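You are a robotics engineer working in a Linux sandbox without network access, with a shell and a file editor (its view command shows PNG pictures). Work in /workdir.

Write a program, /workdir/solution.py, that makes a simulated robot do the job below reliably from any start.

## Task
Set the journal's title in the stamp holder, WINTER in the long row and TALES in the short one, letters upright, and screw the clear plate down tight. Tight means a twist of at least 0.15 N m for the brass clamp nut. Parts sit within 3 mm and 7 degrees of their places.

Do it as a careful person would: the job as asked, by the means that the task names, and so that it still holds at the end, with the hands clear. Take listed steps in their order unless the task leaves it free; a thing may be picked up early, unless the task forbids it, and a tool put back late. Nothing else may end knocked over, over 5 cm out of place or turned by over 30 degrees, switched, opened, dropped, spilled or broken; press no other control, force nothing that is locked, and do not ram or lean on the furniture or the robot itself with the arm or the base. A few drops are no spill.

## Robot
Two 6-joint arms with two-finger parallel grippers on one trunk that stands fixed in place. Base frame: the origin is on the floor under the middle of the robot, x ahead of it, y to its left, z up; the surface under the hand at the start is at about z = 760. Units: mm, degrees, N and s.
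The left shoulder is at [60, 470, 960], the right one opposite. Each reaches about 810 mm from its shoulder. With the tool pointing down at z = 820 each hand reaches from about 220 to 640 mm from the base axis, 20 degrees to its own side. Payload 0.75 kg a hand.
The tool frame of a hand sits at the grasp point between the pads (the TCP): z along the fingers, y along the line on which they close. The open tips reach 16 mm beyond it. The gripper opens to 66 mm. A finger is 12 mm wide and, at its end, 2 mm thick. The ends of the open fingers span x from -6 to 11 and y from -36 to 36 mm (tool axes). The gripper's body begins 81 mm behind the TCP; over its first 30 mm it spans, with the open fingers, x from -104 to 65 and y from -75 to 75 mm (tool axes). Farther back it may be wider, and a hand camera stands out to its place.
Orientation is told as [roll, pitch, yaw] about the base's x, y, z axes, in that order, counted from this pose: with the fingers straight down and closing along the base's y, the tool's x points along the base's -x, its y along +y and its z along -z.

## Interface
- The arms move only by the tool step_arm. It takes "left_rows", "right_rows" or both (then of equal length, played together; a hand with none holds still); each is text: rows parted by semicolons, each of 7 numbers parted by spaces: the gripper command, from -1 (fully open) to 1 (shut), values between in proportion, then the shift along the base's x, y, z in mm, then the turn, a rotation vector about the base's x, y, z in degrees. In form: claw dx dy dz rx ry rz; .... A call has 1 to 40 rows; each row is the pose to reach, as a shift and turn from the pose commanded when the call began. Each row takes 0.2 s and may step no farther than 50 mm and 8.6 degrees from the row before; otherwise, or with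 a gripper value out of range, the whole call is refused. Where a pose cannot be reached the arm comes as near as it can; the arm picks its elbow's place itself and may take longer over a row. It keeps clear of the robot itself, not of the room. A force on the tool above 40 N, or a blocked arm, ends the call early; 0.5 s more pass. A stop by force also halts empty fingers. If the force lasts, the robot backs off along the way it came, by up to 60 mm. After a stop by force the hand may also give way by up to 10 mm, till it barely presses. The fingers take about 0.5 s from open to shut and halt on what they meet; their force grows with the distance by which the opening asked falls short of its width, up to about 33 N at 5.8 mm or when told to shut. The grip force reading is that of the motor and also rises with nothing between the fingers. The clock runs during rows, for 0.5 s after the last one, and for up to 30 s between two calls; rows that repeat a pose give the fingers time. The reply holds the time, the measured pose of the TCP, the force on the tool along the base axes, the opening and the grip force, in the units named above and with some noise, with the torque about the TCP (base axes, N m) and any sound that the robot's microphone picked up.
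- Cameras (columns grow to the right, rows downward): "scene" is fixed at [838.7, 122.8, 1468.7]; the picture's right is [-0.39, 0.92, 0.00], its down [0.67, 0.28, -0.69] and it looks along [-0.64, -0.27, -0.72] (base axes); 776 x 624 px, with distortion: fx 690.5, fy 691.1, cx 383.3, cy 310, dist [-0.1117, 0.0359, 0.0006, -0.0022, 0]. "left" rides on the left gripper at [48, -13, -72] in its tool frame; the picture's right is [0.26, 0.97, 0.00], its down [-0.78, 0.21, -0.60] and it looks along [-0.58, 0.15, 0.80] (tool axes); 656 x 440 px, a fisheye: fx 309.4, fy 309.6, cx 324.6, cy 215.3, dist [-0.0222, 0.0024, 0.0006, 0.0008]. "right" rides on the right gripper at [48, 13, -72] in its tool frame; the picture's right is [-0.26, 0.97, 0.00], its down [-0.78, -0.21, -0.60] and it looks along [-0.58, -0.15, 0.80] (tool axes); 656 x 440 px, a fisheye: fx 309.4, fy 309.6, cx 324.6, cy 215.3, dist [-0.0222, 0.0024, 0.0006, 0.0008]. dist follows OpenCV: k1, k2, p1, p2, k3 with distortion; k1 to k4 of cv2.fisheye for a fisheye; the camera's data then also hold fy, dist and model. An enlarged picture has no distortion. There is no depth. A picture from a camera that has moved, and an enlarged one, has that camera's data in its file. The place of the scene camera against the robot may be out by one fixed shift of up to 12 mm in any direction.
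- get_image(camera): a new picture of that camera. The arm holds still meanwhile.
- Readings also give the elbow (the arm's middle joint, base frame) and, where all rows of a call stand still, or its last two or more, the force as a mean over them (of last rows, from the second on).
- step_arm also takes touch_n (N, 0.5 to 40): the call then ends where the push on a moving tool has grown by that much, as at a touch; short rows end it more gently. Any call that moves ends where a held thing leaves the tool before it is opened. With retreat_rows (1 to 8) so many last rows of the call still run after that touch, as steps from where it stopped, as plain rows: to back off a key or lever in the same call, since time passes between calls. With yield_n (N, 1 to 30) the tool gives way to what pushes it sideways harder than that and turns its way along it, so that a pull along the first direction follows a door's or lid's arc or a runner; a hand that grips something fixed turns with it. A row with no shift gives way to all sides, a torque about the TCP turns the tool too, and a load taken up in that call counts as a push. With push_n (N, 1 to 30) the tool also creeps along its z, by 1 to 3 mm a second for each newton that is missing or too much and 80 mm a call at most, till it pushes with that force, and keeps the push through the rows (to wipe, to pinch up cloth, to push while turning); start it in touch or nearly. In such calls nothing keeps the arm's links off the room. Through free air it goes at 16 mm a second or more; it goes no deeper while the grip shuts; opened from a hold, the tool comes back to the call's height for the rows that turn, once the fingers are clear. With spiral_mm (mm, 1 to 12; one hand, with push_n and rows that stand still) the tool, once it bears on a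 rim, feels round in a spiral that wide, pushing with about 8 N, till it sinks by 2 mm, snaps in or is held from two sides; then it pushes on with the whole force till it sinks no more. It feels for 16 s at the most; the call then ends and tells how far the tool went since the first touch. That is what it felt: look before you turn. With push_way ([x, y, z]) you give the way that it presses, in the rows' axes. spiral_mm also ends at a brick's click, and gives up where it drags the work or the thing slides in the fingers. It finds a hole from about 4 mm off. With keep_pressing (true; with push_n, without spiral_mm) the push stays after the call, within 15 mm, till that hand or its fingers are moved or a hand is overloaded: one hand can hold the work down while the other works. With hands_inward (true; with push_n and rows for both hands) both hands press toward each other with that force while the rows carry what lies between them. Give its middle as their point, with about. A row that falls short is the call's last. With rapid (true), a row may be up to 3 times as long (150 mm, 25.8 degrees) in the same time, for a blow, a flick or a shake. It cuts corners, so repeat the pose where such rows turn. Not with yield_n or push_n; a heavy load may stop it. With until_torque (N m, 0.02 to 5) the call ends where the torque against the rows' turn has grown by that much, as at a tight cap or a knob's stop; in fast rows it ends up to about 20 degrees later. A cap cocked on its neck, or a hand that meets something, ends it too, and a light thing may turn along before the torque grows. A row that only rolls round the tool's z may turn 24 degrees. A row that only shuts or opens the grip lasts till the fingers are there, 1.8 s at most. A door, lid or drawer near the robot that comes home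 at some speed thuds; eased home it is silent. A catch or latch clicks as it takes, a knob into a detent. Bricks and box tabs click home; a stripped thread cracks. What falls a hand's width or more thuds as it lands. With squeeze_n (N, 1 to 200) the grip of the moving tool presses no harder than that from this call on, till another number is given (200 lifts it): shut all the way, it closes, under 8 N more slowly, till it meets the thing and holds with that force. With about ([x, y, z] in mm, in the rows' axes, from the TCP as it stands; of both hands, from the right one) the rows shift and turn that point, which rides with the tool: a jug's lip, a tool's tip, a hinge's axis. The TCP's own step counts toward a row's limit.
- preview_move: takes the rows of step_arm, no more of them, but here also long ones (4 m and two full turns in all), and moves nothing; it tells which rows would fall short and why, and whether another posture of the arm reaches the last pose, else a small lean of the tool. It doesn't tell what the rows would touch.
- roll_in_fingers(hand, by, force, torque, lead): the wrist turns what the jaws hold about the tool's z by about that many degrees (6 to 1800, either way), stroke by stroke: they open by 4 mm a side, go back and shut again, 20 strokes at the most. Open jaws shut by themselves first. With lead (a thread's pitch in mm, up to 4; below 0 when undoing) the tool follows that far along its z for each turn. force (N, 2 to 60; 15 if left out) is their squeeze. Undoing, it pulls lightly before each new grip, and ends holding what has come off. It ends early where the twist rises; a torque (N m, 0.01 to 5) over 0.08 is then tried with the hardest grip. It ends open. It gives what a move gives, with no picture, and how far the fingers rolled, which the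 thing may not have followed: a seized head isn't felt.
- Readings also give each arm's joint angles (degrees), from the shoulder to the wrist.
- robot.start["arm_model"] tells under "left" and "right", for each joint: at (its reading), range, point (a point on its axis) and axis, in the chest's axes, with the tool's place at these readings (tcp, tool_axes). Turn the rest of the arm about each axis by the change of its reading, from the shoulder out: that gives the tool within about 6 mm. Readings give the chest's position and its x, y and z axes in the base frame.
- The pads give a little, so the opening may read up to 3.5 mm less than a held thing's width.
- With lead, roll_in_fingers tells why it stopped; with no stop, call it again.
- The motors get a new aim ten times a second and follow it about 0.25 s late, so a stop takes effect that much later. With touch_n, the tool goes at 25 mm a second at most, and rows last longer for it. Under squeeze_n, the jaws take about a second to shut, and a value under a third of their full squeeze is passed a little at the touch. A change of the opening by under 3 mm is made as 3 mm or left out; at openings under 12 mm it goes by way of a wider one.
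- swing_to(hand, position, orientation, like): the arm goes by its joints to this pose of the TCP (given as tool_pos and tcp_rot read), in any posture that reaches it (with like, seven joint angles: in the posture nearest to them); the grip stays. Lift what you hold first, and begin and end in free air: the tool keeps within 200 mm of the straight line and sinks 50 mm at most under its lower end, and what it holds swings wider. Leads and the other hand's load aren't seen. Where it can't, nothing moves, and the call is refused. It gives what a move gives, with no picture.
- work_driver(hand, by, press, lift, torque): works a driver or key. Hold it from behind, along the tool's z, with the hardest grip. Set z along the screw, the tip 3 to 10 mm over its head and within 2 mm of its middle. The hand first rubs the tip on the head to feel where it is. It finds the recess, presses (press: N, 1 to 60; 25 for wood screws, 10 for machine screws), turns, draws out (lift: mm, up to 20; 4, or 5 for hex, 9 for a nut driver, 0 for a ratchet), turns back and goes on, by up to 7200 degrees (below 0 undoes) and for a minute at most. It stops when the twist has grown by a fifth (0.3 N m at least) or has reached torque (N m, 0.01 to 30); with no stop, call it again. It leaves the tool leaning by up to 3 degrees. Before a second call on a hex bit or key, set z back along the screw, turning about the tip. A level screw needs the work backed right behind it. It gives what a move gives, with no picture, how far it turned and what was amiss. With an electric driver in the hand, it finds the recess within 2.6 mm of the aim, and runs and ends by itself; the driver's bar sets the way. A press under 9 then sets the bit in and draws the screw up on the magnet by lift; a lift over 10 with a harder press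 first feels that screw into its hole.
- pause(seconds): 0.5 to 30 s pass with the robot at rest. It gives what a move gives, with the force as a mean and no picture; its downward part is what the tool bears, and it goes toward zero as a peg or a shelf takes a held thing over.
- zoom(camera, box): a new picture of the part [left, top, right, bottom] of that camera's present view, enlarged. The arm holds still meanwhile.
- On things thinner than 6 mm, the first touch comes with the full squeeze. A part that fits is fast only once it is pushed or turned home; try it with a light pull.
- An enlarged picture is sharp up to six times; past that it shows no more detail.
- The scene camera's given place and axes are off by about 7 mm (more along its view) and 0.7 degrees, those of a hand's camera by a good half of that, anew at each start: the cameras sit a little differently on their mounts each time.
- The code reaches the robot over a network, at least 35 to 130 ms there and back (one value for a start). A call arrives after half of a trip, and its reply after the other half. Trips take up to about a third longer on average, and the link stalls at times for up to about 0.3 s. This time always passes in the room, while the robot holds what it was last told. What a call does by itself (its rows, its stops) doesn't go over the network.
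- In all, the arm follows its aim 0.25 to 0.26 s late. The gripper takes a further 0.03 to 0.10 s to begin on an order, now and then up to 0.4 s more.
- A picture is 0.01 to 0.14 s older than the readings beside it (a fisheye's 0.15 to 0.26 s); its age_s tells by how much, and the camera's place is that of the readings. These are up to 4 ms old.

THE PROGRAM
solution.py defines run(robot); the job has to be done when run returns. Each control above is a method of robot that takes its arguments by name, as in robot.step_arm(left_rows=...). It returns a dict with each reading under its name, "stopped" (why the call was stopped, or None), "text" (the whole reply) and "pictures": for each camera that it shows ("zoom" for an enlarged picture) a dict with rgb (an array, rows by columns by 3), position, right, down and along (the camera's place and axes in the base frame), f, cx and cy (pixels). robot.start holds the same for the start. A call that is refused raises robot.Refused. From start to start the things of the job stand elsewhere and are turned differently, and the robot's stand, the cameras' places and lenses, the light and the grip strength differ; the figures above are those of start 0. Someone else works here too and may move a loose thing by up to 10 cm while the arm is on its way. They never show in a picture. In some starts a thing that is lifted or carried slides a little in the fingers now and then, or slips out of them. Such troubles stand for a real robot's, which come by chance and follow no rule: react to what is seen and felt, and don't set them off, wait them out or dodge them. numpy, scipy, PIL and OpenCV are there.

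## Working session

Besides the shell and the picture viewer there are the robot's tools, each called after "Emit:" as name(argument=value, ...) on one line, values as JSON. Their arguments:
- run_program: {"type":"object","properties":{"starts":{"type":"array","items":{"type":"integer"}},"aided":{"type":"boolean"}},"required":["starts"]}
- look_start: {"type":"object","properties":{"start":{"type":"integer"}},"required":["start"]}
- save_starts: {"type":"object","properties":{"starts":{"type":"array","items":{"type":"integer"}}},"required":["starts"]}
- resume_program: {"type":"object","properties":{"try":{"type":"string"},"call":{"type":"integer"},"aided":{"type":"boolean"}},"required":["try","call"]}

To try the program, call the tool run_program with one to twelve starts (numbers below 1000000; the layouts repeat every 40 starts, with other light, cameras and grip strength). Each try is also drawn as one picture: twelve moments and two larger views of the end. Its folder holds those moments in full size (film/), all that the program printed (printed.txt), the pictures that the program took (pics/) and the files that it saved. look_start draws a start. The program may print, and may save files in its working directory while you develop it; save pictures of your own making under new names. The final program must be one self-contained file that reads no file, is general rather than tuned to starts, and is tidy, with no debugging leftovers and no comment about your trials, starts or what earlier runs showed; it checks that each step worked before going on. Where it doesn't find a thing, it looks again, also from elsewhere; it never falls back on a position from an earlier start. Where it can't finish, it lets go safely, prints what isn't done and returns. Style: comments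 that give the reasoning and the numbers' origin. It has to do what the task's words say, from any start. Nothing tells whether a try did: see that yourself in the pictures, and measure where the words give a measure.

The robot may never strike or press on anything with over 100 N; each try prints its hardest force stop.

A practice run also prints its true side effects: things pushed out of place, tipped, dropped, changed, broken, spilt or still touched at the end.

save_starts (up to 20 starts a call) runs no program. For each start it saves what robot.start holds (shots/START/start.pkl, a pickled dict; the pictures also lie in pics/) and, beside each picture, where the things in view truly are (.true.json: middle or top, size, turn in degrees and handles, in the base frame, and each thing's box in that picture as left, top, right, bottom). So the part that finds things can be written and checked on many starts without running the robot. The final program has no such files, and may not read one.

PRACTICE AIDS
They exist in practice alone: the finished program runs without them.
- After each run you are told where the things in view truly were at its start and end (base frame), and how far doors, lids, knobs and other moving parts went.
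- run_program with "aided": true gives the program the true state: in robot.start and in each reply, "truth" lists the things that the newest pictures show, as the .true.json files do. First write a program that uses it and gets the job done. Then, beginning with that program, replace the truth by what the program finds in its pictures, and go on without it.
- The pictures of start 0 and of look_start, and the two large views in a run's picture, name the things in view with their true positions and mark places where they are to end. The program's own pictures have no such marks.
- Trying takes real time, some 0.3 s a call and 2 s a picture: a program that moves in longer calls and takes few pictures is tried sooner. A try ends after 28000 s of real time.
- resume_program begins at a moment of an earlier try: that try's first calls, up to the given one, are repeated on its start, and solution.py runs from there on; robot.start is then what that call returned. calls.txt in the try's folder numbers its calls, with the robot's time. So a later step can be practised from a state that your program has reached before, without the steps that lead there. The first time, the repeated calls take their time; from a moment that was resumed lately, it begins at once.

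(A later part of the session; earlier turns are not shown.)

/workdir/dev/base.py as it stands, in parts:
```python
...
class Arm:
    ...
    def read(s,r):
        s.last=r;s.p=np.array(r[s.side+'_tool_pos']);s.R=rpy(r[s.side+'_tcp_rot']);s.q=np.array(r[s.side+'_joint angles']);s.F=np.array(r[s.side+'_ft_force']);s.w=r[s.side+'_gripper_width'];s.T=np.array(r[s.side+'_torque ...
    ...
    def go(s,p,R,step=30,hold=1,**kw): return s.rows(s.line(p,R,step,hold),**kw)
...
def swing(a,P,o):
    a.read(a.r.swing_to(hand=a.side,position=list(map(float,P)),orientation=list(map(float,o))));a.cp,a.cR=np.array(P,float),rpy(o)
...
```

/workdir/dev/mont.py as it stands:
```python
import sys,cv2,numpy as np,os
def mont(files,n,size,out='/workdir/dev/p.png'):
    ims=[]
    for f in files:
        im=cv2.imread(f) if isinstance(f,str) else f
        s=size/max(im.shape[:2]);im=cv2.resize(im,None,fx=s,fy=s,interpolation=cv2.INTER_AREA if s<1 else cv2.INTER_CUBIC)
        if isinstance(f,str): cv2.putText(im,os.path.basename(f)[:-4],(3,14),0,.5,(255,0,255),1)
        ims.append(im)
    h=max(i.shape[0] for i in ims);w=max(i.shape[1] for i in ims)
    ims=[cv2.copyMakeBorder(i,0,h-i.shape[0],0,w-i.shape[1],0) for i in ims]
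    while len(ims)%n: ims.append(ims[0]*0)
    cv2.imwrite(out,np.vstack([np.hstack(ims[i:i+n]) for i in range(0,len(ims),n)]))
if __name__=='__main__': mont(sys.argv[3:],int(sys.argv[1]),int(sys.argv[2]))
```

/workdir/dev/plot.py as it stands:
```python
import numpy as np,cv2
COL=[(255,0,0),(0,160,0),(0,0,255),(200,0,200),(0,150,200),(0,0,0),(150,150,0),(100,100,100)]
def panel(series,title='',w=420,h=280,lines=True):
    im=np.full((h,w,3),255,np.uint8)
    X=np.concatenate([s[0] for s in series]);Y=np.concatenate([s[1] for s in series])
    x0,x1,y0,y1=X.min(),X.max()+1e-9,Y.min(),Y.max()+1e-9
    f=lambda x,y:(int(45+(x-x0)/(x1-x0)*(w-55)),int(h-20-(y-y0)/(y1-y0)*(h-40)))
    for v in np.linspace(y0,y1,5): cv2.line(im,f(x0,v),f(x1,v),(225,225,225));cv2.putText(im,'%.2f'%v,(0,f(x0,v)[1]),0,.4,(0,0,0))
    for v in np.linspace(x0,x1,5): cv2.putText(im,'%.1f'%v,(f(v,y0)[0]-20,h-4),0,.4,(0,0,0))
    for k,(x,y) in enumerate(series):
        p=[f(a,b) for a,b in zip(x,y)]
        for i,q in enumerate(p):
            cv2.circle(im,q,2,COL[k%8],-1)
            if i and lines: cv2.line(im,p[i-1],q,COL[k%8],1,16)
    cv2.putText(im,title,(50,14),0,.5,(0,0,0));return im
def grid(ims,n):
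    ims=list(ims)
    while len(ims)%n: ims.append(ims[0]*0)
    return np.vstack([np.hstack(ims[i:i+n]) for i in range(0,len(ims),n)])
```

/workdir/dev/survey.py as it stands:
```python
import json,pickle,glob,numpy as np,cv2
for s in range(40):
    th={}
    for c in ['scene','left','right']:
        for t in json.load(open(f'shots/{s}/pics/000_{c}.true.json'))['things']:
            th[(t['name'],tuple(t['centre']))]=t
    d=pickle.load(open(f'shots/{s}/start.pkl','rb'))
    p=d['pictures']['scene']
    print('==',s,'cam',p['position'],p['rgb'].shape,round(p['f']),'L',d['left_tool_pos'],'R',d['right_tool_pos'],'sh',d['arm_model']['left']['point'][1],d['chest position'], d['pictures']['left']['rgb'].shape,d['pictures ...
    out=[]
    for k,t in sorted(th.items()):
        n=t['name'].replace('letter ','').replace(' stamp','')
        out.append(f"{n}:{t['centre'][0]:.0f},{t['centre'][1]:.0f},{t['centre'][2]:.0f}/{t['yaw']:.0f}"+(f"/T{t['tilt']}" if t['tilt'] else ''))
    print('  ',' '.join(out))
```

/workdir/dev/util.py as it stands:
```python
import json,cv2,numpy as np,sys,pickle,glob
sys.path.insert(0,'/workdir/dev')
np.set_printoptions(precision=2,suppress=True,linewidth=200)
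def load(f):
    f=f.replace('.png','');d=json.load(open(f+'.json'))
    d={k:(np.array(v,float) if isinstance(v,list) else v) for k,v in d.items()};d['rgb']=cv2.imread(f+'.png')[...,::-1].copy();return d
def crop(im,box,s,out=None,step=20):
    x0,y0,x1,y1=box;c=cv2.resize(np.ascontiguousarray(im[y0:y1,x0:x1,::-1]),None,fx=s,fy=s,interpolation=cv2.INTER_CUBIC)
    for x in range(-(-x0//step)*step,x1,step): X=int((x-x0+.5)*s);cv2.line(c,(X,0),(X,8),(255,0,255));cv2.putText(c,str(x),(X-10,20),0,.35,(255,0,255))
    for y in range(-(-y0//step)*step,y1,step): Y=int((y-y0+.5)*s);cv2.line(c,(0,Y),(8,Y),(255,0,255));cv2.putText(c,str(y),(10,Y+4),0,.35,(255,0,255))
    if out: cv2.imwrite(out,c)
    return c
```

View /workdir/dev/p.png

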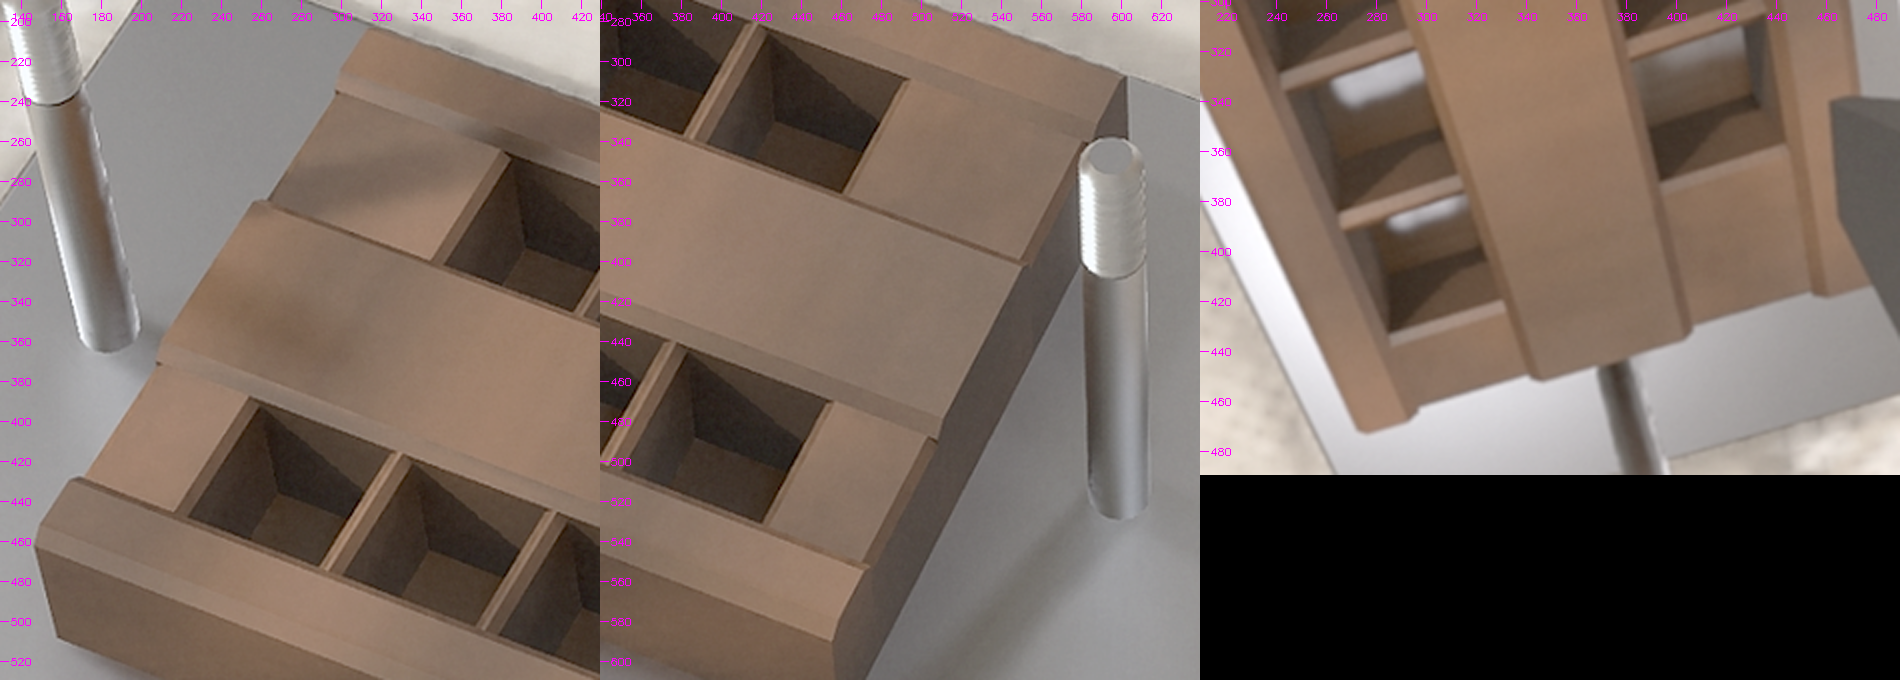

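```bash
cd /workdir; cat dev/base.py > solution.py; cat >> solution.py <<'E'
def run(robot):
    l=Arm(robot,'left');a=Arm(robot,'right');log=[]
    tr=robot.start['truth']
    H=[t for t in tr if t['name']=='stamp holder']
    d=[t for t in tr if t['name']=='letter s stamp' or t['name']=='letter d stamp']
    pl=[t for t in tr if 'plate' in t['name']][0]
    hy={-475:-240,-425:-190,-375:-140,-325:-90}[min([-475,-425,-375,-325],key=lambda v:abs(v-pl['centre'][1]))]
    H=np.array([440,hy,0.])
    def shot(arm,box,tag):
        r=robot.pause(seconds=.5);arm.read(r)
        z=robot.zoom(camera=arm.side,box=box);log.append(dict(tag=tag,side=arm.side,pic=z['pictures']['zoom'],read={k:v for k,v in r.items() if k not in('pictures','truth')},truth=z.get('truth')))
    B=[178,0,478,300]
    swing(l,[300,300,1000],[0,0,0])
    for P,o in (([0,0,930],[0,0,0]),([0,0,930],[0,0,90]),([17,30,860],[0,0,90]),([-17,0,850],[0,0,90]),([0,0,900],[0,0,-90]),([0,20,900],[0,0,-45]),([-40,0,900],[0,15,0]),([30,0,900],[0,-10,30]),([0,30,900],[15,0,90]),([-20,0,880],[0,0,135])):
        swing(a,H+P,o);shot(a,B,'holder')
    swing(a,H+[-130,-50,900],[0,0,0])
    for w in (66,40,20):
        a.g=1-2*w/66;a.go(a.cp,a.cR,hold=4);shot(a,[178,30,478,330],'fingers')
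    a.g=-1;a.go(a.cp,a.cR,hold=4)
    swing(a,H+[-20,-235,950],[0,10,0]);shot(a,[128,0,528,330],'board')
    swing(a,H+[-50,-235,900],[0,0,90]);shot(a,[128,0,528,330],'board')
    swing(a,H+[-100,-200,1000],[0,0,0])
    swing(l,H+[-60,225,980],[0,15,0]);shot(l,[128,0,528,330],'rack');shot(l,[208,0,448,200],'rack')
    swing(l,H+[-60,225,930],[0,0,0]);shot(l,B,'rack')
    swing(l,H+[-90,225,860],[0,0,-90]);shot(l,B,'rack')
    swing(l,H+[-90,225,860],[0,0,90]);shot(l,B,'rack')
    swing(l,H+[-130,60,950],[0,0,-60]);shot(l,B,'holder')
    swing(l,H+[-100,400,900],[0,0,0])
    for w in (66,40,20):
        l.g=1-2*w/66;l.go(l.cp,l.cR,hold=4);shot(l,[178,30,478,330],'fingers')
    pickle.dump(dict(log=log,H=H,start={k:v for k,v in robot.start.items() if k!='pictures'}),open('log.pkl','wb'))
E
```

```text
(no output)
```

Emit:
run_program(starts=[0,1,3,7,10,21], aided=true)

```text
start 0: the program crashed; ended at 67 s after 64 calls; force stops 0; side effects: none; picture: runs/008_start0/film.png
truly, at the start (base frame, mm): letter a stamp middle [446.0, 147.0, 781.0], turned -137.0 degrees; letter e stamp middle [487.0, 72.0, 781.0], turned 144.0 degrees; letter e stamp middle [416.0, 51.0, 787.0], turned -90.0 degrees; letter i stamp middle [370.0, 153.0, 787.0], turned -90.0 degrees; letter l stamp middle [448.0, 89.0, 767.0], turned 92.0 degrees; letter n stamp middle [370.0, 119.0, 787.0], turned -85.0 degrees; letter r stamp middle [324.0, 153.0, 787.0], turned -90.0 degrees; letter s stamp middle [324.0, 119.0, 787.0], turned -90.0 degrees; letter t stamp middle [324.0, 85.0, 787.0], turned -90.0 degrees; letter t stamp middle [324.0, 51.0, 787.0], turned -90.0 degrees; letter w stamp middle [324.0, 17.0, 787.0], turned -90.0 degrees; clear clamp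 plate middle [406.0, -358.0, 779.0], turned -86.0 degrees; brass clamp nut middle [325.0, -346.0, 775.0], turned -117.0 degrees; brass clamp nut middle [338.0, -418.0, 775.0], turned -139.0 degrees; letter p stamp middle [370.0, 17.0, 787.0], turned -90.0 degrees; stamp holder middle [440.0, -140.0, 793.0], turned -90.0 degrees
truly, at the end (base frame, mm): letter a stamp middle [446.0, 147.0, 781.0], turned -137.0 degrees; letter e stamp middle [487.0, 72.0, 781.0], turned 144.0 degrees; letter e stamp middle [416.0, 51.0, 787.0], turned -90.0 degrees; letter i stamp middle [370.0, 153.0, 787.0], turned -90.0 degrees; letter l stamp middle [448.0, 89.0, 767.0], turned 92.0 degrees; letter n stamp middle [370.0, 119.0, 787.0], turned -85.0 degrees; letter r stamp middle [324.0, 153.0, 787.0], turned -90.0 degrees; letter s stamp middle [324.0, 119.0, 787.0], turned -90.0 degrees; letter t stamp middle [324.0, 85.0, 787.0], turned -90.0 degrees; letter t stamp middle [324.0, 51.0, 787.0], turned -90.0 degrees; letter w stamp middle [324.0, 17.0, 787.0], turned -90.0 degrees; clear clamp plate middle [406.0, -358.0, 779.0], turned -86.0 degrees; brass clamp nut middle [325.0, -346.0, 775.0], turned -117.0 degrees; brass clamp nut middle [338.0, -418.0, 775.0], turned -139.0 degrees; letter o stamp middle [370.0, 51.0, 787.0], turned -90.0 degrees; letter stand middle [370.0, 85.0, 768.0], turned -90.0 degrees
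Traceback (most recent call last):
  File "solution.py", line 83, in run
    swing(l,H+[-130,60,950],[0,0,-60]);shot(l,B,'holder')
    ~~~~~^^^^^^^^^^^^^^^^^^^^^^^^^^^^^
  File "solution.py", line 55, in swing
    a.read(a.r.swing_to(hand=a.side,position=list(map(float,P)),orientation=list(map(float,o))));a.cp,a.cR=np.array(P,float),rpy(o)
           ~~~~~~~~~~~~^^^^^^^^^^^^^^^^^^^^^^^^^^^^^^^^^^^^^^^^^^^^^^^^^^^^^^^^^^^^^^^^^^^^^^^^
Refused: it found no way there; nothing moved

start 1: the program crashed; ended at 62 s after 64 calls; force stops 0; side effects: none; picture: runs/008_start1/film.png
truly, at the start (base frame, mm): letter a stamp middle [416.0, 153.0, 787.0], turned -90.0 degrees; letter e stamp middle [416.0, 85.0, 787.0], turned -90.0 degrees; letter e stamp middle [416.0, 51.0, 787.0], turned -90.0 degrees; letter i stamp middle [472.0, 56.0, 781.0], turned -136.0 degrees; letter l stamp middle [448.0, 177.0, 781.0], turned -57.0 degrees; letter n stamp middle [370.0, 85.0, 787.0], turned -90.0 degrees; letter r stamp middle [324.0, 153.0, 787.0], turned -90.0 degrees; letter s stamp middle [324.0, 119.0, 787.0], turned -90.0 degrees; letter t stamp middle [324.0, 85.0, 787.0], turned -90.0 degrees; letter t stamp middle [324.0, 51.0, 787.0], turned -90.0 degrees; letter w stamp middle [307.0, -12.0, 781.0], turned -10.0 degrees; clear clamp plate middle [377.0, -360.0, 779.0], turned -93.0 degrees; brass clamp nut middle [318.0, -355.0, 775.0], turned 68.0 degrees; brass clamp nut middle [315.0, -407.0, 775.0], turned -159.0 degrees; letter d stamp middle [416.0, 119.0, 787.0], turned -90.0 degrees; letter o stamp middle [370.0, 51.0, 787.0], turned -90.0 degrees
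truly, at the end (base frame, mm): letter a stamp middle [416.0, 153.0, 787.0], turned -90.0 degrees; letter e stamp middle [416.0, 85.0, 787.0], turned -90.0 degrees; letter e stamp middle [416.0, 51.0, 787.0], turned -90.0 degrees; letter i stamp middle [472.0, 56.0, 781.0], turned -136.0 degrees; letter l stamp middle [448.0, 177.0, 781.0], turned -57.0 degrees; letter n stamp middle [370.0, 85.0, 787.0], turned -90.0 degrees; letter r stamp middle [324.0, 153.0, 787.0], turned -90.0 degrees; letter s stamp middle [324.0, 119.0, 787.0], turned -90.0 degrees; letter t stamp middle [324.0, 85.0, 787.0], turned -90.0 degrees; letter t stamp middle [324.0, 51.0, 787.0], turned -90.0 degrees; letter w stamp middle [307.0, -12.0, 781.0], turned -10.0 degrees; clear clamp plate middle [377.0, -360.0, 779.0], turned -93.0 degrees; brass clamp nut middle [318.0, -355.0, 775.0], turned 68.0 degrees; brass clamp nut middle [315.0, -407.0, 775.0], turned -159.0 degrees; letter o stamp middle [370.0, 51.0, 787.0], turned -90.0 degrees; letter stand middle [370.0, 85.0, 768.0], turned -90.0 degrees
Traceback (most recent call last):
  File "solution.py", line 83, in run
    swing(l,H+[-130,60,950],[0,0,-60]);shot(l,B,'holder')
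    ~~~~~^^^^^^^^^^^^^^^^^^^^^^^^^^^^^
  File "solution.py", line 55, in swing
    a.read(a.r.swing_to(hand=a.side,position=list(map(float,P)),orientation=list(map(float,o))));a.cp,a.cR=np.array(P,float),rpy(o)
           ~~~~~~~~~~~~^^^^^^^^^^^^^^^^^^^^^^^^^^^^^^^^^^^^^^^^^^^^^^^^^^^^^^^^^^^^^^^^^^^^^^^^
Refused: it found no way there; nothing moved

start 3: the program crashed; ended at 52 s after 50 calls; force stops 0; side effects: none; picture: runs/008_start3/film.png
truly, at the start (base frame, mm): letter a stamp middle [416.0, 53.0, 787.0], turned -90.0 degrees; letter e stamp middle [416.0, -15.0, 787.0], turned -90.0 degrees; letter e stamp middle [467.0, 56.0, 767.0], turned -72.0 degrees; letter i stamp middle [370.0, 53.0, 787.0], turned -90.0 degrees; letter l stamp middle [457.0, -39.0, 781.0], turned 142.0 degrees; letter n stamp middle [498.0, -48.0, 781.0], turned 28.0 degrees; letter r stamp middle [324.0, 53.0, 787.0], turned -90.0 degrees; letter s stamp middle [324.0, 19.0, 787.0], turned -90.0 degrees; letter t stamp middle [446.0, 3.0, 781.0], turned 20.0 degrees; letter t stamp middle [324.0, -49.0, 787.0], turned -90.0 degrees; letter w stamp middle [264.0, -38.0, 767.0], turned -144.0 degrees; clear clamp plate middle [380.0, -477.0, 779.0], turned -93.0 degrees; brass clamp nut middle [315.0, -439.0, 775.0], turned -93.0 degrees; brass clamp nut middle [475.0, -519.0, 767.0], turned 1.0 degrees; letter d stamp middle [416.0, 19.0, 787.0], turned -90.0 degrees; letter o stamp middle [370.0, -49.0, 787.0], turned -90.0 degrees
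truly, at the end (base frame, mm): letter a stamp middle [416.0, 53.0, 787.0], turned -90.0 degrees; letter e stamp middle [416.0, -15.0, 787.0], turned -90.0 degrees; letter e stamp middle [467.0, 56.0, 767.0], turned -72.0 degrees; letter i stamp middle [370.0, 53.0, 787.0], turned -90.0 degrees; letter l stamp middle [457.0, -39.0, 781.0], turned 142.0 degrees; letter n stamp middle [498.0, -48.0, 781.0], turned 28.0 degrees; letter r stamp middle [324.0, 53.0, 787.0], turned -90.0 degrees; letter s stamp middle [324.0, 19.0, 787.0], turned -90.0 degrees; letter t stamp middle [446.0, 3.0, 781.0], turned 20.0 degrees; letter t stamp middle [324.0, -49.0, 787.0], turned -90.0 degrees; letter w stamp middle [264.0, -38.0, 767.0], turned -144.0 degrees; clear clamp plate middle [380.0, -477.0, 779.0], turned -93.0 degrees; brass clamp nut middle [315.0, -439.0, 775.0], turned -93.0 degrees; brass clamp nut middle [475.0, -519.0, 767.0], turned 1.0 degrees; small parts board middle [352.0, -475.0, 768.0], turned -93.0 degrees; stamp holder middle [440.0, -240.0, 793.0], turned -90.0 degrees
Traceback (most recent call last):
  File "solution.py", line 79, in run
    swing(l,H+[-60,225,980],[0,15,0]);shot(l,[128,0,528,330],'rack');shot(l,[208,0,448,200],'rack')
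    ~~~~~^^^^^^^^^^^^^^^^^^^^^^^^^^^^
  File "solution.py", line 55, in swing
    a.read(a.r.swing_to(hand=a.side,position=list(map(float,P)),orientation=list(map(float,o))));a.cp,a.cR=np.array(P,float),rpy(o)
           ~~~~~~~~~~~~^^^^^^^^^^^^^^^^^^^^^^^^^^^^^^^^^^^^^^^^^^^^^^^^^^^^^^^^^^^^^^^^^^^^^^^^
Refused: it found no way there; nothing moved

start 7: the program crashed; ended at 62 s after 64 calls; force stops 0; side effects: none; picture: runs/008_start7/film.png
truly, at the start (base frame, mm): letter a stamp middle [416.0, 153.0, 787.0], turned -90.0 degrees; letter e stamp middle [465.0, 119.0, 767.0], turned 180.0 degrees; letter e stamp middle [416.0, 51.0, 787.0], turned -90.0 degrees; letter i stamp middle [370.0, 153.0, 787.0], turned -90.0 degrees; letter l stamp middle [370.0, 119.0, 787.0], turned -90.0 degrees; letter n stamp middle [370.0, 85.0, 787.0], turned -90.0 degrees; letter r stamp middle [324.0, 153.0, 787.0], turned -90.0 degrees; letter s stamp middle [471.0, 54.0, 781.0], turned 67.0 degrees; letter t stamp middle [448.0, 178.0, 781.0], turned 12.0 degrees; letter t stamp middle [324.0, 51.0, 787.0], turned -90.0 degrees; letter w stamp middle [324.0, 17.0, 787.0], turned -90.0 degrees; clear clamp plate middle [374.0, -363.0, 779.0], turned -96.0 degrees; brass clamp nut middle [447.0, -400.0, 767.0], turned -168.0 degrees; brass clamp nut middle [317.0, -349.0, 775.0], turned -140.0 degrees; letter o stamp middle [370.0, 51.0, 787.0], turned -90.0 degrees; letter d stamp middle [416.0, 119.0, 787.0], turned -90.0 degrees
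truly, at the end (base frame, mm): letter a stamp middle [416.0, 153.0, 787.0], turned -90.0 degrees; letter e stamp middle [465.0, 119.0, 767.0], turned 180.0 degrees; letter e stamp middle [416.0, 51.0, 787.0], turned -90.0 degrees; letter i stamp middle [370.0, 153.0, 787.0], turned -90.0 degrees; letter l stamp middle [370.0, 119.0, 787.0], turned -90.0 degrees; letter n stamp middle [370.0, 85.0, 787.0], turned -90.0 degrees; letter r stamp middle [324.0, 153.0, 787.0], turned -90.0 degrees; letter s stamp middle [471.0, 54.0, 781.0], turned 67.0 degrees; letter t stamp middle [448.0, 178.0, 781.0], turned 12.0 degrees; letter t stamp middle [324.0, 51.0, 787.0], turned -90.0 degrees; letter w stamp middle [324.0, 17.0, 787.0], turned -90.0 degrees; clear clamp plate middle [374.0, -363.0, 779.0], turned -96.0 degrees; brass clamp nut middle [447.0, -400.0, 767.0], turned -168.0 degrees; brass clamp nut middle [317.0, -349.0, 775.0], turned -140.0 degrees; letter o stamp middle [370.0, 51.0, 787.0], turned -90.0 degrees; letter stand middle [370.0, 85.0, 768.0], turned -90.0 degrees
Traceback (most recent call last):
  File "solution.py", line 83, in run
    swing(l,H+[-130,60,950],[0,0,-60]);shot(l,B,'holder')
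    ~~~~~^^^^^^^^^^^^^^^^^^^^^^^^^^^^^
  File "solution.py", line 55, in swing
    a.read(a.r.swing_to(hand=a.side,position=list(map(float,P)),orientation=list(map(float,o))));a.cp,a.cR=np.array(P,float),rpy(o)
           ~~~~~~~~~~~~^^^^^^^^^^^^^^^^^^^^^^^^^^^^^^^^^^^^^^^^^^^^^^^^^^^^^^^^^^^^^^^^^^^^^^^^
Refused: it found no way there; nothing moved

start 10: the program crashed; ended at 66 s after 64 calls; force stops 0; side effects: none; picture: runs/008_start10/film.png
truly, at the start (base frame, mm): letter a stamp middle [406.0, 156.0, 787.0], turned -91.0 degrees; letter e stamp middle [405.0, 88.0, 787.0], turned -91.0 degrees; letter e stamp middle [493.0, 61.0, 781.0], turned -24.0 degrees; letter i stamp middle [360.0, 156.0, 787.0], turned -91.0 degrees; letter l stamp middle [360.0, 122.0, 787.0], turned -91.0 degrees; letter n stamp middle [450.0, 116.0, 781.0], turned 8.0 degrees; letter r stamp middle [453.0, 61.0, 767.0], turned -4.0 degrees; letter s stamp middle [314.0, 123.0, 787.0], turned -91.0 degrees; letter t stamp middle [481.0, 160.0, 781.0], turned -88.0 degrees; letter t stamp middle [313.0, 55.0, 787.0], turned -91.0 degrees; letter w stamp middle [312.0, 21.0, 787.0], turned -91.0 degrees; clear clamp plate middle [380.0, -351.0, 779.0], turned -90.0 degrees; brass clamp nut middle [309.0, -428.0, 775.0], turned 22.0 degrees; brass clamp nut middle [457.0, -386.0, 767.0], turned -23.0 degrees; letter o stamp middle [359.0, 54.0, 787.0], turned -91.0 degrees; letter d stamp middle [406.0, 122.0, 787.0], turned -91.0 degrees
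truly, at the end (base frame, mm): letter a stamp middle [406.0, 156.0, 787.0], turned -91.0 degrees; letter e stamp middle [405.0, 88.0, 787.0], turned -91.0 degrees; letter e stamp middle [493.0, 61.0, 781.0], turned -24.0 degrees; letter i stamp middle [360.0, 156.0, 787.0], turned -91.0 degrees; letter l stamp middle [360.0, 122.0, 787.0], turned -91.0 degrees; letter n stamp middle [450.0, 116.0, 781.0], turned 8.0 degrees; letter r stamp middle [453.0, 61.0, 767.0], turned -4.0 degrees; letter s stamp middle [314.0, 123.0, 787.0], turned -91.0 degrees; letter t stamp middle [481.0, 160.0, 781.0], turned -88.0 degrees; letter t stamp middle [313.0, 55.0, 787.0], turned -91.0 degrees; letter w stamp middle [312.0, 21.0, 787.0], turned -91.0 degrees; clear clamp plate middle [380.0, -351.0, 779.0], turned -90.0 degrees; brass clamp nut middle [309.0, -428.0, 775.0], turned 22.0 degrees; brass clamp nut middle [457.0, -386.0, 767.0], turned -23.0 degrees; letter o stamp middle [359.0, 54.0, 787.0], turned -91.0 degrees; letter stand middle [359.0, 88.0, 768.0], turned -91.0 degrees
Traceback (most recent call last):
  File "solution.py", line 83, in run
    swing(l,H+[-130,60,950],[0,0,-60]);shot(l,B,'holder')
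    ~~~~~^^^^^^^^^^^^^^^^^^^^^^^^^^^^^
  File "solution.py", line 55, in swing
    a.read(a.r.swing_to(hand=a.side,position=list(map(float,P)),orientation=list(map(float,o))));a.cp,a.cR=np.array(P,float),rpy(o)
           ~~~~~~~~~~~~^^^^^^^^^^^^^^^^^^^^^^^^^^^^^^^^^^^^^^^^^^^^^^^^^^^^^^^^^^^^^^^^^^^^^^^^
Refused: it found no way there; nothing moved

start 21: the program crashed; ended at 50 s after 50 calls; force stops 0; side effects: none; picture: runs/008_start21/film.png
truly, at the start (base frame, mm): letter a stamp middle [416.0, 53.0, 787.0], turned -90.0 degrees; letter e stamp middle [416.0, -15.0, 787.0], turned -90.0 degrees; letter e stamp middle [482.0, -45.0, 781.0], turned 0.0 degrees; letter i stamp middle [370.0, 53.0, 787.0], turned -90.0 degrees; letter l stamp middle [370.0, 19.0, 787.0], turned -90.0 degrees; letter n stamp middle [370.0, -15.0, 787.0], turned -90.0 degrees; letter r stamp middle [324.0, 53.0, 787.0], turned -90.0 degrees; letter s stamp middle [324.0, 19.0, 787.0], turned -90.0 degrees; letter t stamp middle [471.0, 46.0, 767.0], turned 81.0 degrees; letter t stamp middle [446.0, -12.0, 781.0], turned 15.0 degrees; letter w stamp middle [274.0, -11.0, 767.0], turned -28.0 degrees; clear clamp plate middle [374.0, -482.0, 779.0], turned -84.0 degrees; brass clamp nut middle [446.0, -441.0, 767.0], turned -68.0 degrees; brass clamp nut middle [316.0, -555.0, 775.0], turned 35.0 degrees; stamp holder middle [440.0, -240.0, 793.0], turned -90.0 degrees; letter d stamp middle [416.0, 19.0, 787.0], turned -90.0 degrees
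truly, at the end (base frame, mm): letter a stamp middle [416.0, 53.0, 787.0], turned -90.0 degrees; letter e stamp middle [416.0, -15.0, 787.0], turned -90.0 degrees; letter e stamp middle [482.0, -45.0, 781.0], turned 0.0 degrees; letter i stamp middle [370.0, 53.0, 787.0], turned -90.0 degrees; letter l stamp middle [370.0, 19.0, 787.0], turned -90.0 degrees; letter n stamp middle [370.0, -15.0, 787.0], turned -90.0 degrees; letter r stamp middle [324.0, 53.0, 787.0], turned -90.0 degrees; letter s stamp middle [324.0, 19.0, 787.0], turned -90.0 degrees; letter t stamp middle [471.0, 46.0, 767.0], turned 81.0 degrees; letter t stamp middle [446.0, -12.0, 781.0], turned 15.0 degrees; letter w stamp middle [274.0, -11.0, 767.0], turned -28.0 degrees; clear clamp plate middle [374.0, -482.0, 779.0], turned -84.0 degrees; brass clamp nut middle [446.0, -441.0, 767.0], turned -68.0 degrees; brass clamp nut middle [316.0, -555.0, 775.0], turned 35.0 degrees; small parts board middle [346.0, -485.0, 768.0], turned -84.0 degrees; stamp holder middle [440.0, -240.0, 793.0], turned -90.0 degrees
Traceback (most recent call last):
  File "solution.py", line 79, in run
    swing(l,H+[-60,225,980],[0,15,0]);shot(l,[128,0,528,330],'rack');shot(l,[208,0,448,200],'rack')
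    ~~~~~^^^^^^^^^^^^^^^^^^^^^^^^^^^^
  File "solution.py", line 55, in swing
    a.read(a.r.swing_to(hand=a.side,position=list(map(float,P)),orientation=list(map(float,o))));a.cp,a.cR=np.array(P,float),rpy(o)
           ~~~~~~~~~~~~^^^^^^^^^^^^^^^^^^^^^^^^^^^^^^^^^^^^^^^^^^^^^^^^^^^^^^^^^^^^^^^^^^^^^^^^
Refused: it found no way there; nothing moved
```

```bash
cd /workdir
cat > dev/vis.py <<'E'
import cv2
import numpy as np
from scipy.spatial.transform import Rotation
def turn(v): return Rotation.from_rotvec(np.radians(v)).as_matrix()
def turn_of(R): return np.degrees(Rotation.from_matrix(R).as_rotvec())
def pose(p=(0,0,0),R=np.eye(3)):
    T=np.eye(4);T[:3,:3]=R;T[:3,3]=p;return T
def flat(x,y,z,yaw): return pose((x,y,z),turn((0,0,yaw)))
def inv(T): return pose(-T[:3,:3].T@T[:3,3],T[:3,:3].T)
def at(T,P): return np.asarray(P,float)@T[:3,:3].T+T[:3,3]
def unit(v): return v/np.linalg.norm(v,axis=-1,keepdims=True)
def box(x,y,z): return np.array([(a,b,c) for a in x for b in y for c in z],float)
LIGHT,WARM,RED=0,1,2
class View:
    def __init__(s,pic):
        s.rgb=pic['rgb'];s.f=pic['f'];s.c=np.array([pic['cx'],pic['cy']])
        R=Rotation.from_matrix(np.array([pic['right'],pic['down'],pic['along']]).T).as_matrix()
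        s.read=pose(pic['position'],R)
        r,g,b=cv2.split(cv2.GaussianBlur(s.rgb.astype(np.float32),(0,0),.8)+12)
        s.chan=[np.log((r+g+b)/3),np.log(r/b),np.log(r/g)]
        s.hidden=np.zeros(r.shape,np.uint8)
    def pix(s,P): return s.c+s.f*P[...,:2]/np.maximum(P[...,2:],1)
    def ray(s,uv):
        uv=(np.asarray(uv,float)-s.c)/s.f;return np.concatenate([uv,np.ones_like(uv[...,:1])],-1)
    def sample(s,im,uv,border=0):
        sh=uv.shape[:-1];m=uv.reshape(-1,sh[-1],2).astype(np.float32)
        return cv2.remap(im,m,None,cv2.INTER_LINEAR,borderMode=cv2.BORDER_CONSTANT,borderValue=border).reshape(sh+im.shape[2:])
    def mask(s,hulls,grow=0):
        m=np.zeros_like(s.hidden)
        for P in hulls:
            h=cv2.convexHull(np.clip(s.pix(P)*16,-2e5,2e5).round().astype(np.int32))
            cv2.fillConvexPoly(m,h,1,cv2.LINE_8,4)
        return cv2.dilate(m,np.ones((2*grow+1,)*2,np.uint8)) if grow else m
def line(a,b,up,chan,step=1.5,trim=1.):
    """rows: point, tangent, the side on which the channel is higher, channel"""
    a,b=np.array(a,float),np.array(b,float);L=np.linalg.norm(b-a);d=(b-a)/L
    n=max(1,int((L-2*trim)/step)+1);t=np.linspace(trim,L-trim,n) if n>1 else np.array([L/2])
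    return np.c_[a+t[:,None]*d,np.tile(np.r_[d,up,chan],(n,1))]
def outline(v,T,parts,chan,sign=1,step=1.5):
    rows=[]
    for P in parts:
        C=at(T,P);h=cv2.convexHull(v.pix(C).astype(np.float32),returnPoints=False)[:,0]
        eye=inv(T)[:3,3]
        for i,j in zip(h,np.roll(h,1)):
            if np.linalg.norm(P[i]-P[j])<2.5: continue
            n=unit(np.cross(P[i]-eye,P[j]-eye));n*=np.sign(n@(P.mean(0)-eye))
            rows.append(line(P[i],P[j],n*sign,chan,step))
    E=np.vstack(rows)
    if len(parts)>1:
        m=v.mask([at(T,P) for P in parts]).astype(np.float32)
        uv,n=place(v,T,E);E=E[v.sample(m,(uv-3*sign*n)[None])[0]<.5]
    return E
def place(v,T,E):
    P=at(T,E[:,:3]);uv=v.pix(P);t=unit(v.pix(P+.1*E[:,3:6]@T[:3,:3].T)-uv+1e-12);n=t[:,::-1]*(1,-1)
    s=np.sum((v.pix(P+.1*E[:,6:9]@T[:3,:3].T)-uv)*n,1);return uv,n*np.where(s<0,-1,1)[:,None]
def profiles(v,T,E,reach,hidden):
    uv,n=place(v,T,E);k=np.arange(-reach-1,reach+2);t=n[:,::-1]*(1,-1)
    g=uv[:,None,None]+n[:,None,None]*k[None,None,:,None]+t[:,None,None]*np.array([-1.5,0,1.5])[None,:,None,None]
    pr=np.zeros((len(E),len(k)),np.float32)
    for c in np.unique(E[:,9]).astype(int):
        i=E[:,9]==c;pr[i]=v.sample(v.chan[c],g[i].reshape(i.sum(),-1,2)).reshape(-1,3,len(k)).mean(1)
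    d=pr[:,2:]-pr[:,:-2];free=~E[:,6:9].any(1);d[free]=abs(d[free])
    bad=v.sample(hidden.astype(np.float32),g[:,1],1)>0;bad=cv2.dilate(bad.astype(np.uint8),np.ones((1,5),np.uint8))[:,1:-1]>0
    d[bad]=0;return uv,n,d,~bad[:,reach]&(at(T,E[:,:3])[:,2]>15)
def find_edges(v,T,E,reach,hidden,floor=.04):
    uv,n,d,seen=profiles(v,T,E,reach+1,hidden);k=np.arange(-reach,reach+1)
    mid=d[:,1:-1];peak=(mid>=d[:,:-2])&(mid>d[:,2:])&(d[:,:-2]!=0)&(d[:,2:]!=0)
    i=np.argmax(np.sqrt(np.maximum(mid,0))*peak*np.exp(-.7*(k/reach)**2),1);r=np.arange(len(E))
    a,b,c=d[r,i],d[r,i+1],d[r,i+2];ok=seen&peak[r,i]&(b>floor)
    off=k[i]+.5*(a-c)/np.minimum(a-2*b+c,-1e-6)
    return uv+n*off[:,None],n,ok*np.minimum(1,b/(4*floor)),seen
def fit(v,T,model,slack,reaches=(10,6,4,3),hidden=None,prior=None,centre=(0,0,0)):
    """slack: sigmas (mm x3, deg x3) in the object's axes"""
    hidden=v.hidden if hidden is None else hidden;T0=T if prior is None else prior;C=pose(centre);W=1/np.array(slack,float)
    for reach in reaches:
        E=model(T);to,n,w,seen=find_edges(v,T,E,reach,hidden)
        for it in range(4):
            P=at(T,E[:,:3]);r=np.sum((to-v.pix(P))*n,1)
            g=np.c_[n,-np.sum(n*P[:,:2],1)/P[:,2]]*v.f/P[:,2:]@T[:3,:3]
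            J=np.c_[g,np.cross(E[:,:3]-centre,g)*np.pi/180]
            s=max(.7,reach/(2+it));k=w/(1+(r/s)**2)**2*.5
            D=inv(T@C)@T0@C;e=np.r_[D[:3,3],turn_of(D[:3,:3])]
            H=J.T@(J*k[:,None])+np.diag(W**2);x=np.linalg.solve(H,J.T@(k*r)+W**2*e)
            T=T@C@pose(x[:3],turn(x[3:]))@inv(C)
    good=(w>0)&(abs(r)<1.5)
    return T,dict(share=good.sum()/max(1,seen.sum()),count=int(good.sum()),H=H,E=E,good=good,seen=seen,to=to,n=n,w=w,r=r)
def draw(v,T,info,im=None,s=1):
    im=cv2.resize(np.ascontiguousarray(v.rgb[...,::-1]),None,fx=s,fy=s) if im is None else im
    uv=v.pix(at(T,info['E'][:,:3]))
    for p,g,se in zip(uv,info['good'],info['seen']):
        if se: cv2.circle(im,tuple((((p+.5)*s-.5)*8).round().astype(int).tolist()),8,(0,255,0) if g else (255,0,255),-1,8,3)
    return im
def holder_geom(g):
    bx,by,h1,h2,pitch,px,py,ry,c1,c2,zx,zy=g
    def rail(y0,y1,a,b): return np.array([(x,y,z) for x in(-bx,bx) for y,z in((y0,6),(y1,6),(y0,h2-a),(y1,h2-b),(y0+a,h2),(y1-b,h2))])
    parts=[rail(-by,-ry-py,c2,c1),rail(-ry+py,ry-py,c1,c1),rail(ry+py,by,c1,c2),box((-bx,bx),(-by+1,by-1),(6,h1))]
    rows=[]
    for y,n in((ry,6),(-ry,5)):
        for x in (np.arange(n)-(n-1)/2)*pitch:
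            for s in(-1,1):
                rows.append(line((x+s*px,y-py,zx),(x+s*px,y+py,zx),(s,0,0),LIGHT,trim=2))
                rows.append(line((x-px,y+s*py,zy),(x+px,y+s*py,zy),(0,s,0),LIGHT,trim=2))
    return parts,np.vstack(rows)
E
cat > dev/t_holder.py <<'E'
from util import *;from vis import *;from mont import mont
g=[62.5,33.5,24,26,17,7.5,7.5,18,1,2,23,25]
parts,rim=holder_geom(g)
def coarse(v,T):
    # block = largest dark warm blob on the plane of its top
    m=((v.chan[WARM]>.35)&(v.chan[LIGHT]<np.percentile(v.chan[LIGHT],85)-.4)).astype(np.uint8)
    best=None
    E=np.vstack([outline(v,T,parts,WARM,step=3),rim[::2]]);uv,n=place(v,T,E)
    G=[[cv2.Sobel(cv2.GaussianBlur(c,(0,0),2.5),cv2.CV_32F,*d) for d in((1,0),(0,1))] for c in v.chan[:2]]
    for a in range(-8,9,2):
      Ta=T@flat(0,0,0,a);uv,n=place(v,Ta,E);sh=np.mgrid[-90:91:4,-90:91:4].reshape(2,-1).T;sc=np.zeros(len(sh))
      for c in(0,1):
        i=E[:,9]==c;p=uv[i][None]+sh[:,None];sc+=np.clip(v.sample(G[c][0],p)*n[i,0]+v.sample(G[c][1],p)*n[i,1],-.25,.25).sum(1)
      k=sc.argmax()
      if best is None or sc[k]>best[0]: best=sc[k],Ta,sh[k]
    _,Ta,sh=best;P=at(Ta,(0,0,24));d=v.ray(v.pix(P)+sh);Q=d*np.linalg.norm(P)/np.linalg.norm(d)
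    return pose(Q-P)@Ta
if __name__=='__main__':
  ims=[];out=[]
  for s,hy in((0,-140),(1,-140),(3,-240),(7,-140),(10,-140),(21,-240)):
    fs=sorted(glob.glob(f'/workdir/runs/008_start{s}/pics/*zoom.png'))[:10]
    for k,f in enumerate(fs):
        v=View(load(f));H=flat(440,hy,760,-90);T0=inv(v.read)@H
        v.hidden=cv2.dilate(cv2.morphologyEx(((v.chan[WARM]<.25)&(v.chan[LIGHT]<4.4)).astype(np.uint8),cv2.MORPH_OPEN,np.ones((41,41),np.uint8)),np.ones((7,7),np.uint8))
        T=coarse(v,T0)
        T,info=fit(v,T,lambda T:np.vstack([outline(v,T,parts,WARM),rim]),[10]*3+[5]*3,(14,10,8,6,4,3,3),centre=(0,0,24))
        D=H@inv(T)@inv(v.read);cam=(H@inv(T))[:3,3]
        print(s,k,'%.2f'%info['share'],info['count'],'cam shift',cam-v.read[:3,3],'rot',turn_of(D[:3,:3])) if s in(0,1) or info['share']<.6 else 0
        out.append((s,k,f,T,H))
        if k in(2,6): ims.append(draw(v,T,info))
  pickle.dump(out,open('/workdir/dev/hold.pkl','wb'));mont(ims[:6],3,500)
E
cd dev; time python3 t_holder.py
```

```text
0 0 0.62 469 cam shift [11.44  1.13  8.51] rot [ 3.13  4.09 -2.94]
0 1 0.60 443 cam shift [  7.54 -10.64   0.93] rot [ 5.05  4.39 -2.82]
0 2 0.66 329 cam shift [-3.44 -5.46  1.3 ] rot [ 4.39  1.24 -3.08]
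0 3 0.62 378 cam shift [-2.28 -0.73  1.77] rot [ 2.77  1.64 -3.71]
0 4 0.65 422 cam shift [-1.51 -0.9   6.36] rot [ 2.32 -0.66 -3.12]
0 5 0.71 519 cam shift [12.63  2.64  7.47] rot [ 2.05  3.91 -3.18]
0 6 0.59 456 cam shift [12.38  4.12  8.79] rot [ 2.08  3.84 -3.46]
0 7 0.60 355 cam shift [2.17 0.92 4.44] rot [ 3.23  2.3  -3.3 ]
0 8 0.69 400 cam shift [-2.56 -4.73  2.29] rot [ 3.8   1.13 -2.61]
0 9 0.62 371 cam shift [-3.39 -4.25  0.89] rot [ 2.82  1.28 -3.49]
1 0 0.63 496 cam shift [ 8.59  3.34 11.07] rot [-0.84  3.75  2.83]
1 1 0.59 481 cam shift [  5.49 -12.56   3.81] rot [1.93 0.22 3.03]
1 2 0.64 333 cam shift [-0.94 -6.4   3.99] rot [ 1.25 -1.61  3.21]
1 3 0.63 384 cam shift [ 2.14 -2.35  4.98] rot [-0.2  -0.53  3.31]
1 4 0.56 331 cam shift [-5.91 -6.46  4.27] rot [-0.7  -0.95  3.18]
1 5 0.50 356 cam shift [-2.94 -9.56  5.1 ] rot [-0.85  0.84  2.9 ]
1 6 0.64 485 cam shift [1.82 4.06 8.4 ] rot [-0.57  1.5   2.52]
1 7 0.55 316 cam shift [-4.76 13.95  3.4 ] rot [-0.52 -0.4   3.17]
1 8 0.66 418 cam shift [ 0.19 -5.06  3.58] rot [ 0.91 -1.42  2.79]
1 9 0.44 267 cam shift [ 1.92 15.37  5.92] rot [-0.07 -1.74  3.18]
3 1 0.58 439 cam shift [  8.4  -12.6   -3.64] rot [3.22 1.5  3.8 ]
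3 3 0.48 293 cam shift [ 7.15 -3.51  0.29] rot [0.57 1.26 3.38]
3 6 0.59 479 cam shift [ 9.56 -9.09  3.9 ] rot [1.89 3.49 3.83]
3 7 0.57 321 cam shift [10.04 -7.4   0.59] rot [-0.16  2.88  3.44]
7 0 0.31 220 cam shift [19.55 -4.99  4.82] rot [-2.71  2.59  1.99]
7 1 0.58 410 cam shift [ 5.05 -1.17 -7.93] rot [-0.86 -2.09  1.42]
7 2 0.53 288 cam shift [ 1.87 -9.14 -7.  ] rot [-2.8  -3.02  1.8 ]
7 3 0.50 311 cam shift [ 4.27  2.74 -7.14] rot [-0.95 -2.51  2.39]
7 4 0.47 337 cam shift [ -4.48  18.78 -11.94] rot [-4.51 -2.34  1.99]
7 5 0.49 349 cam shift [-12.18  -4.8   -7.15] rot [-2.16 -6.51  1.43]
7 6 0.46 345 cam shift [-28.23 -17.35  -9.32] rot [  1.7  -10.84   3.48]
7 7 0.28 155 cam shift [ 26.5  -34.15  -2.89] rot [6.61 4.7  4.98]
7 9 0.49 289 cam shift [ 4.21  3.59 -6.04] rot [-0.95 -0.67  2.51]
10 1 0.42 307 cam shift [ 1.87  5.26 -0.16] rot [0.1  0.86 1.25]
10 2 0.42 211 cam shift [-0.77  3.41  0.9 ] rot [ 0.1  -0.04  1.18]
10 7 0.56 325 cam shift [-2.37 12.47  0.59] rot [-0.7   1.6   1.07]
21 1 0.59 440 cam shift [ 2.16 -7.34 -8.92] rot [4.18 1.01 3.49]
21 2 0.56 310 cam shift [ -2.22 -15.51  -7.78] rot [ 2.13 -0.15  3.33]
21 3 0.53 322 cam shift [-3.56 -4.13 -8.99] rot [ 4.04 -0.73  3.24]
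21 7 0.29 177 cam shift [-21.04   7.94  -8.32] rot [-1.07 -5.27  2.48]
21 8 0.50 311 cam shift [ -3.56 -15.82  -8.15] rot [ 3.31 -0.14  3.19]
21 9 0.56 329 cam shift [-5.39 -6.84 -8.38] rot [ 4.35 -0.33  3.06]
real	0m10.354s
user	0m11.655s
sys	0m0.967s
```

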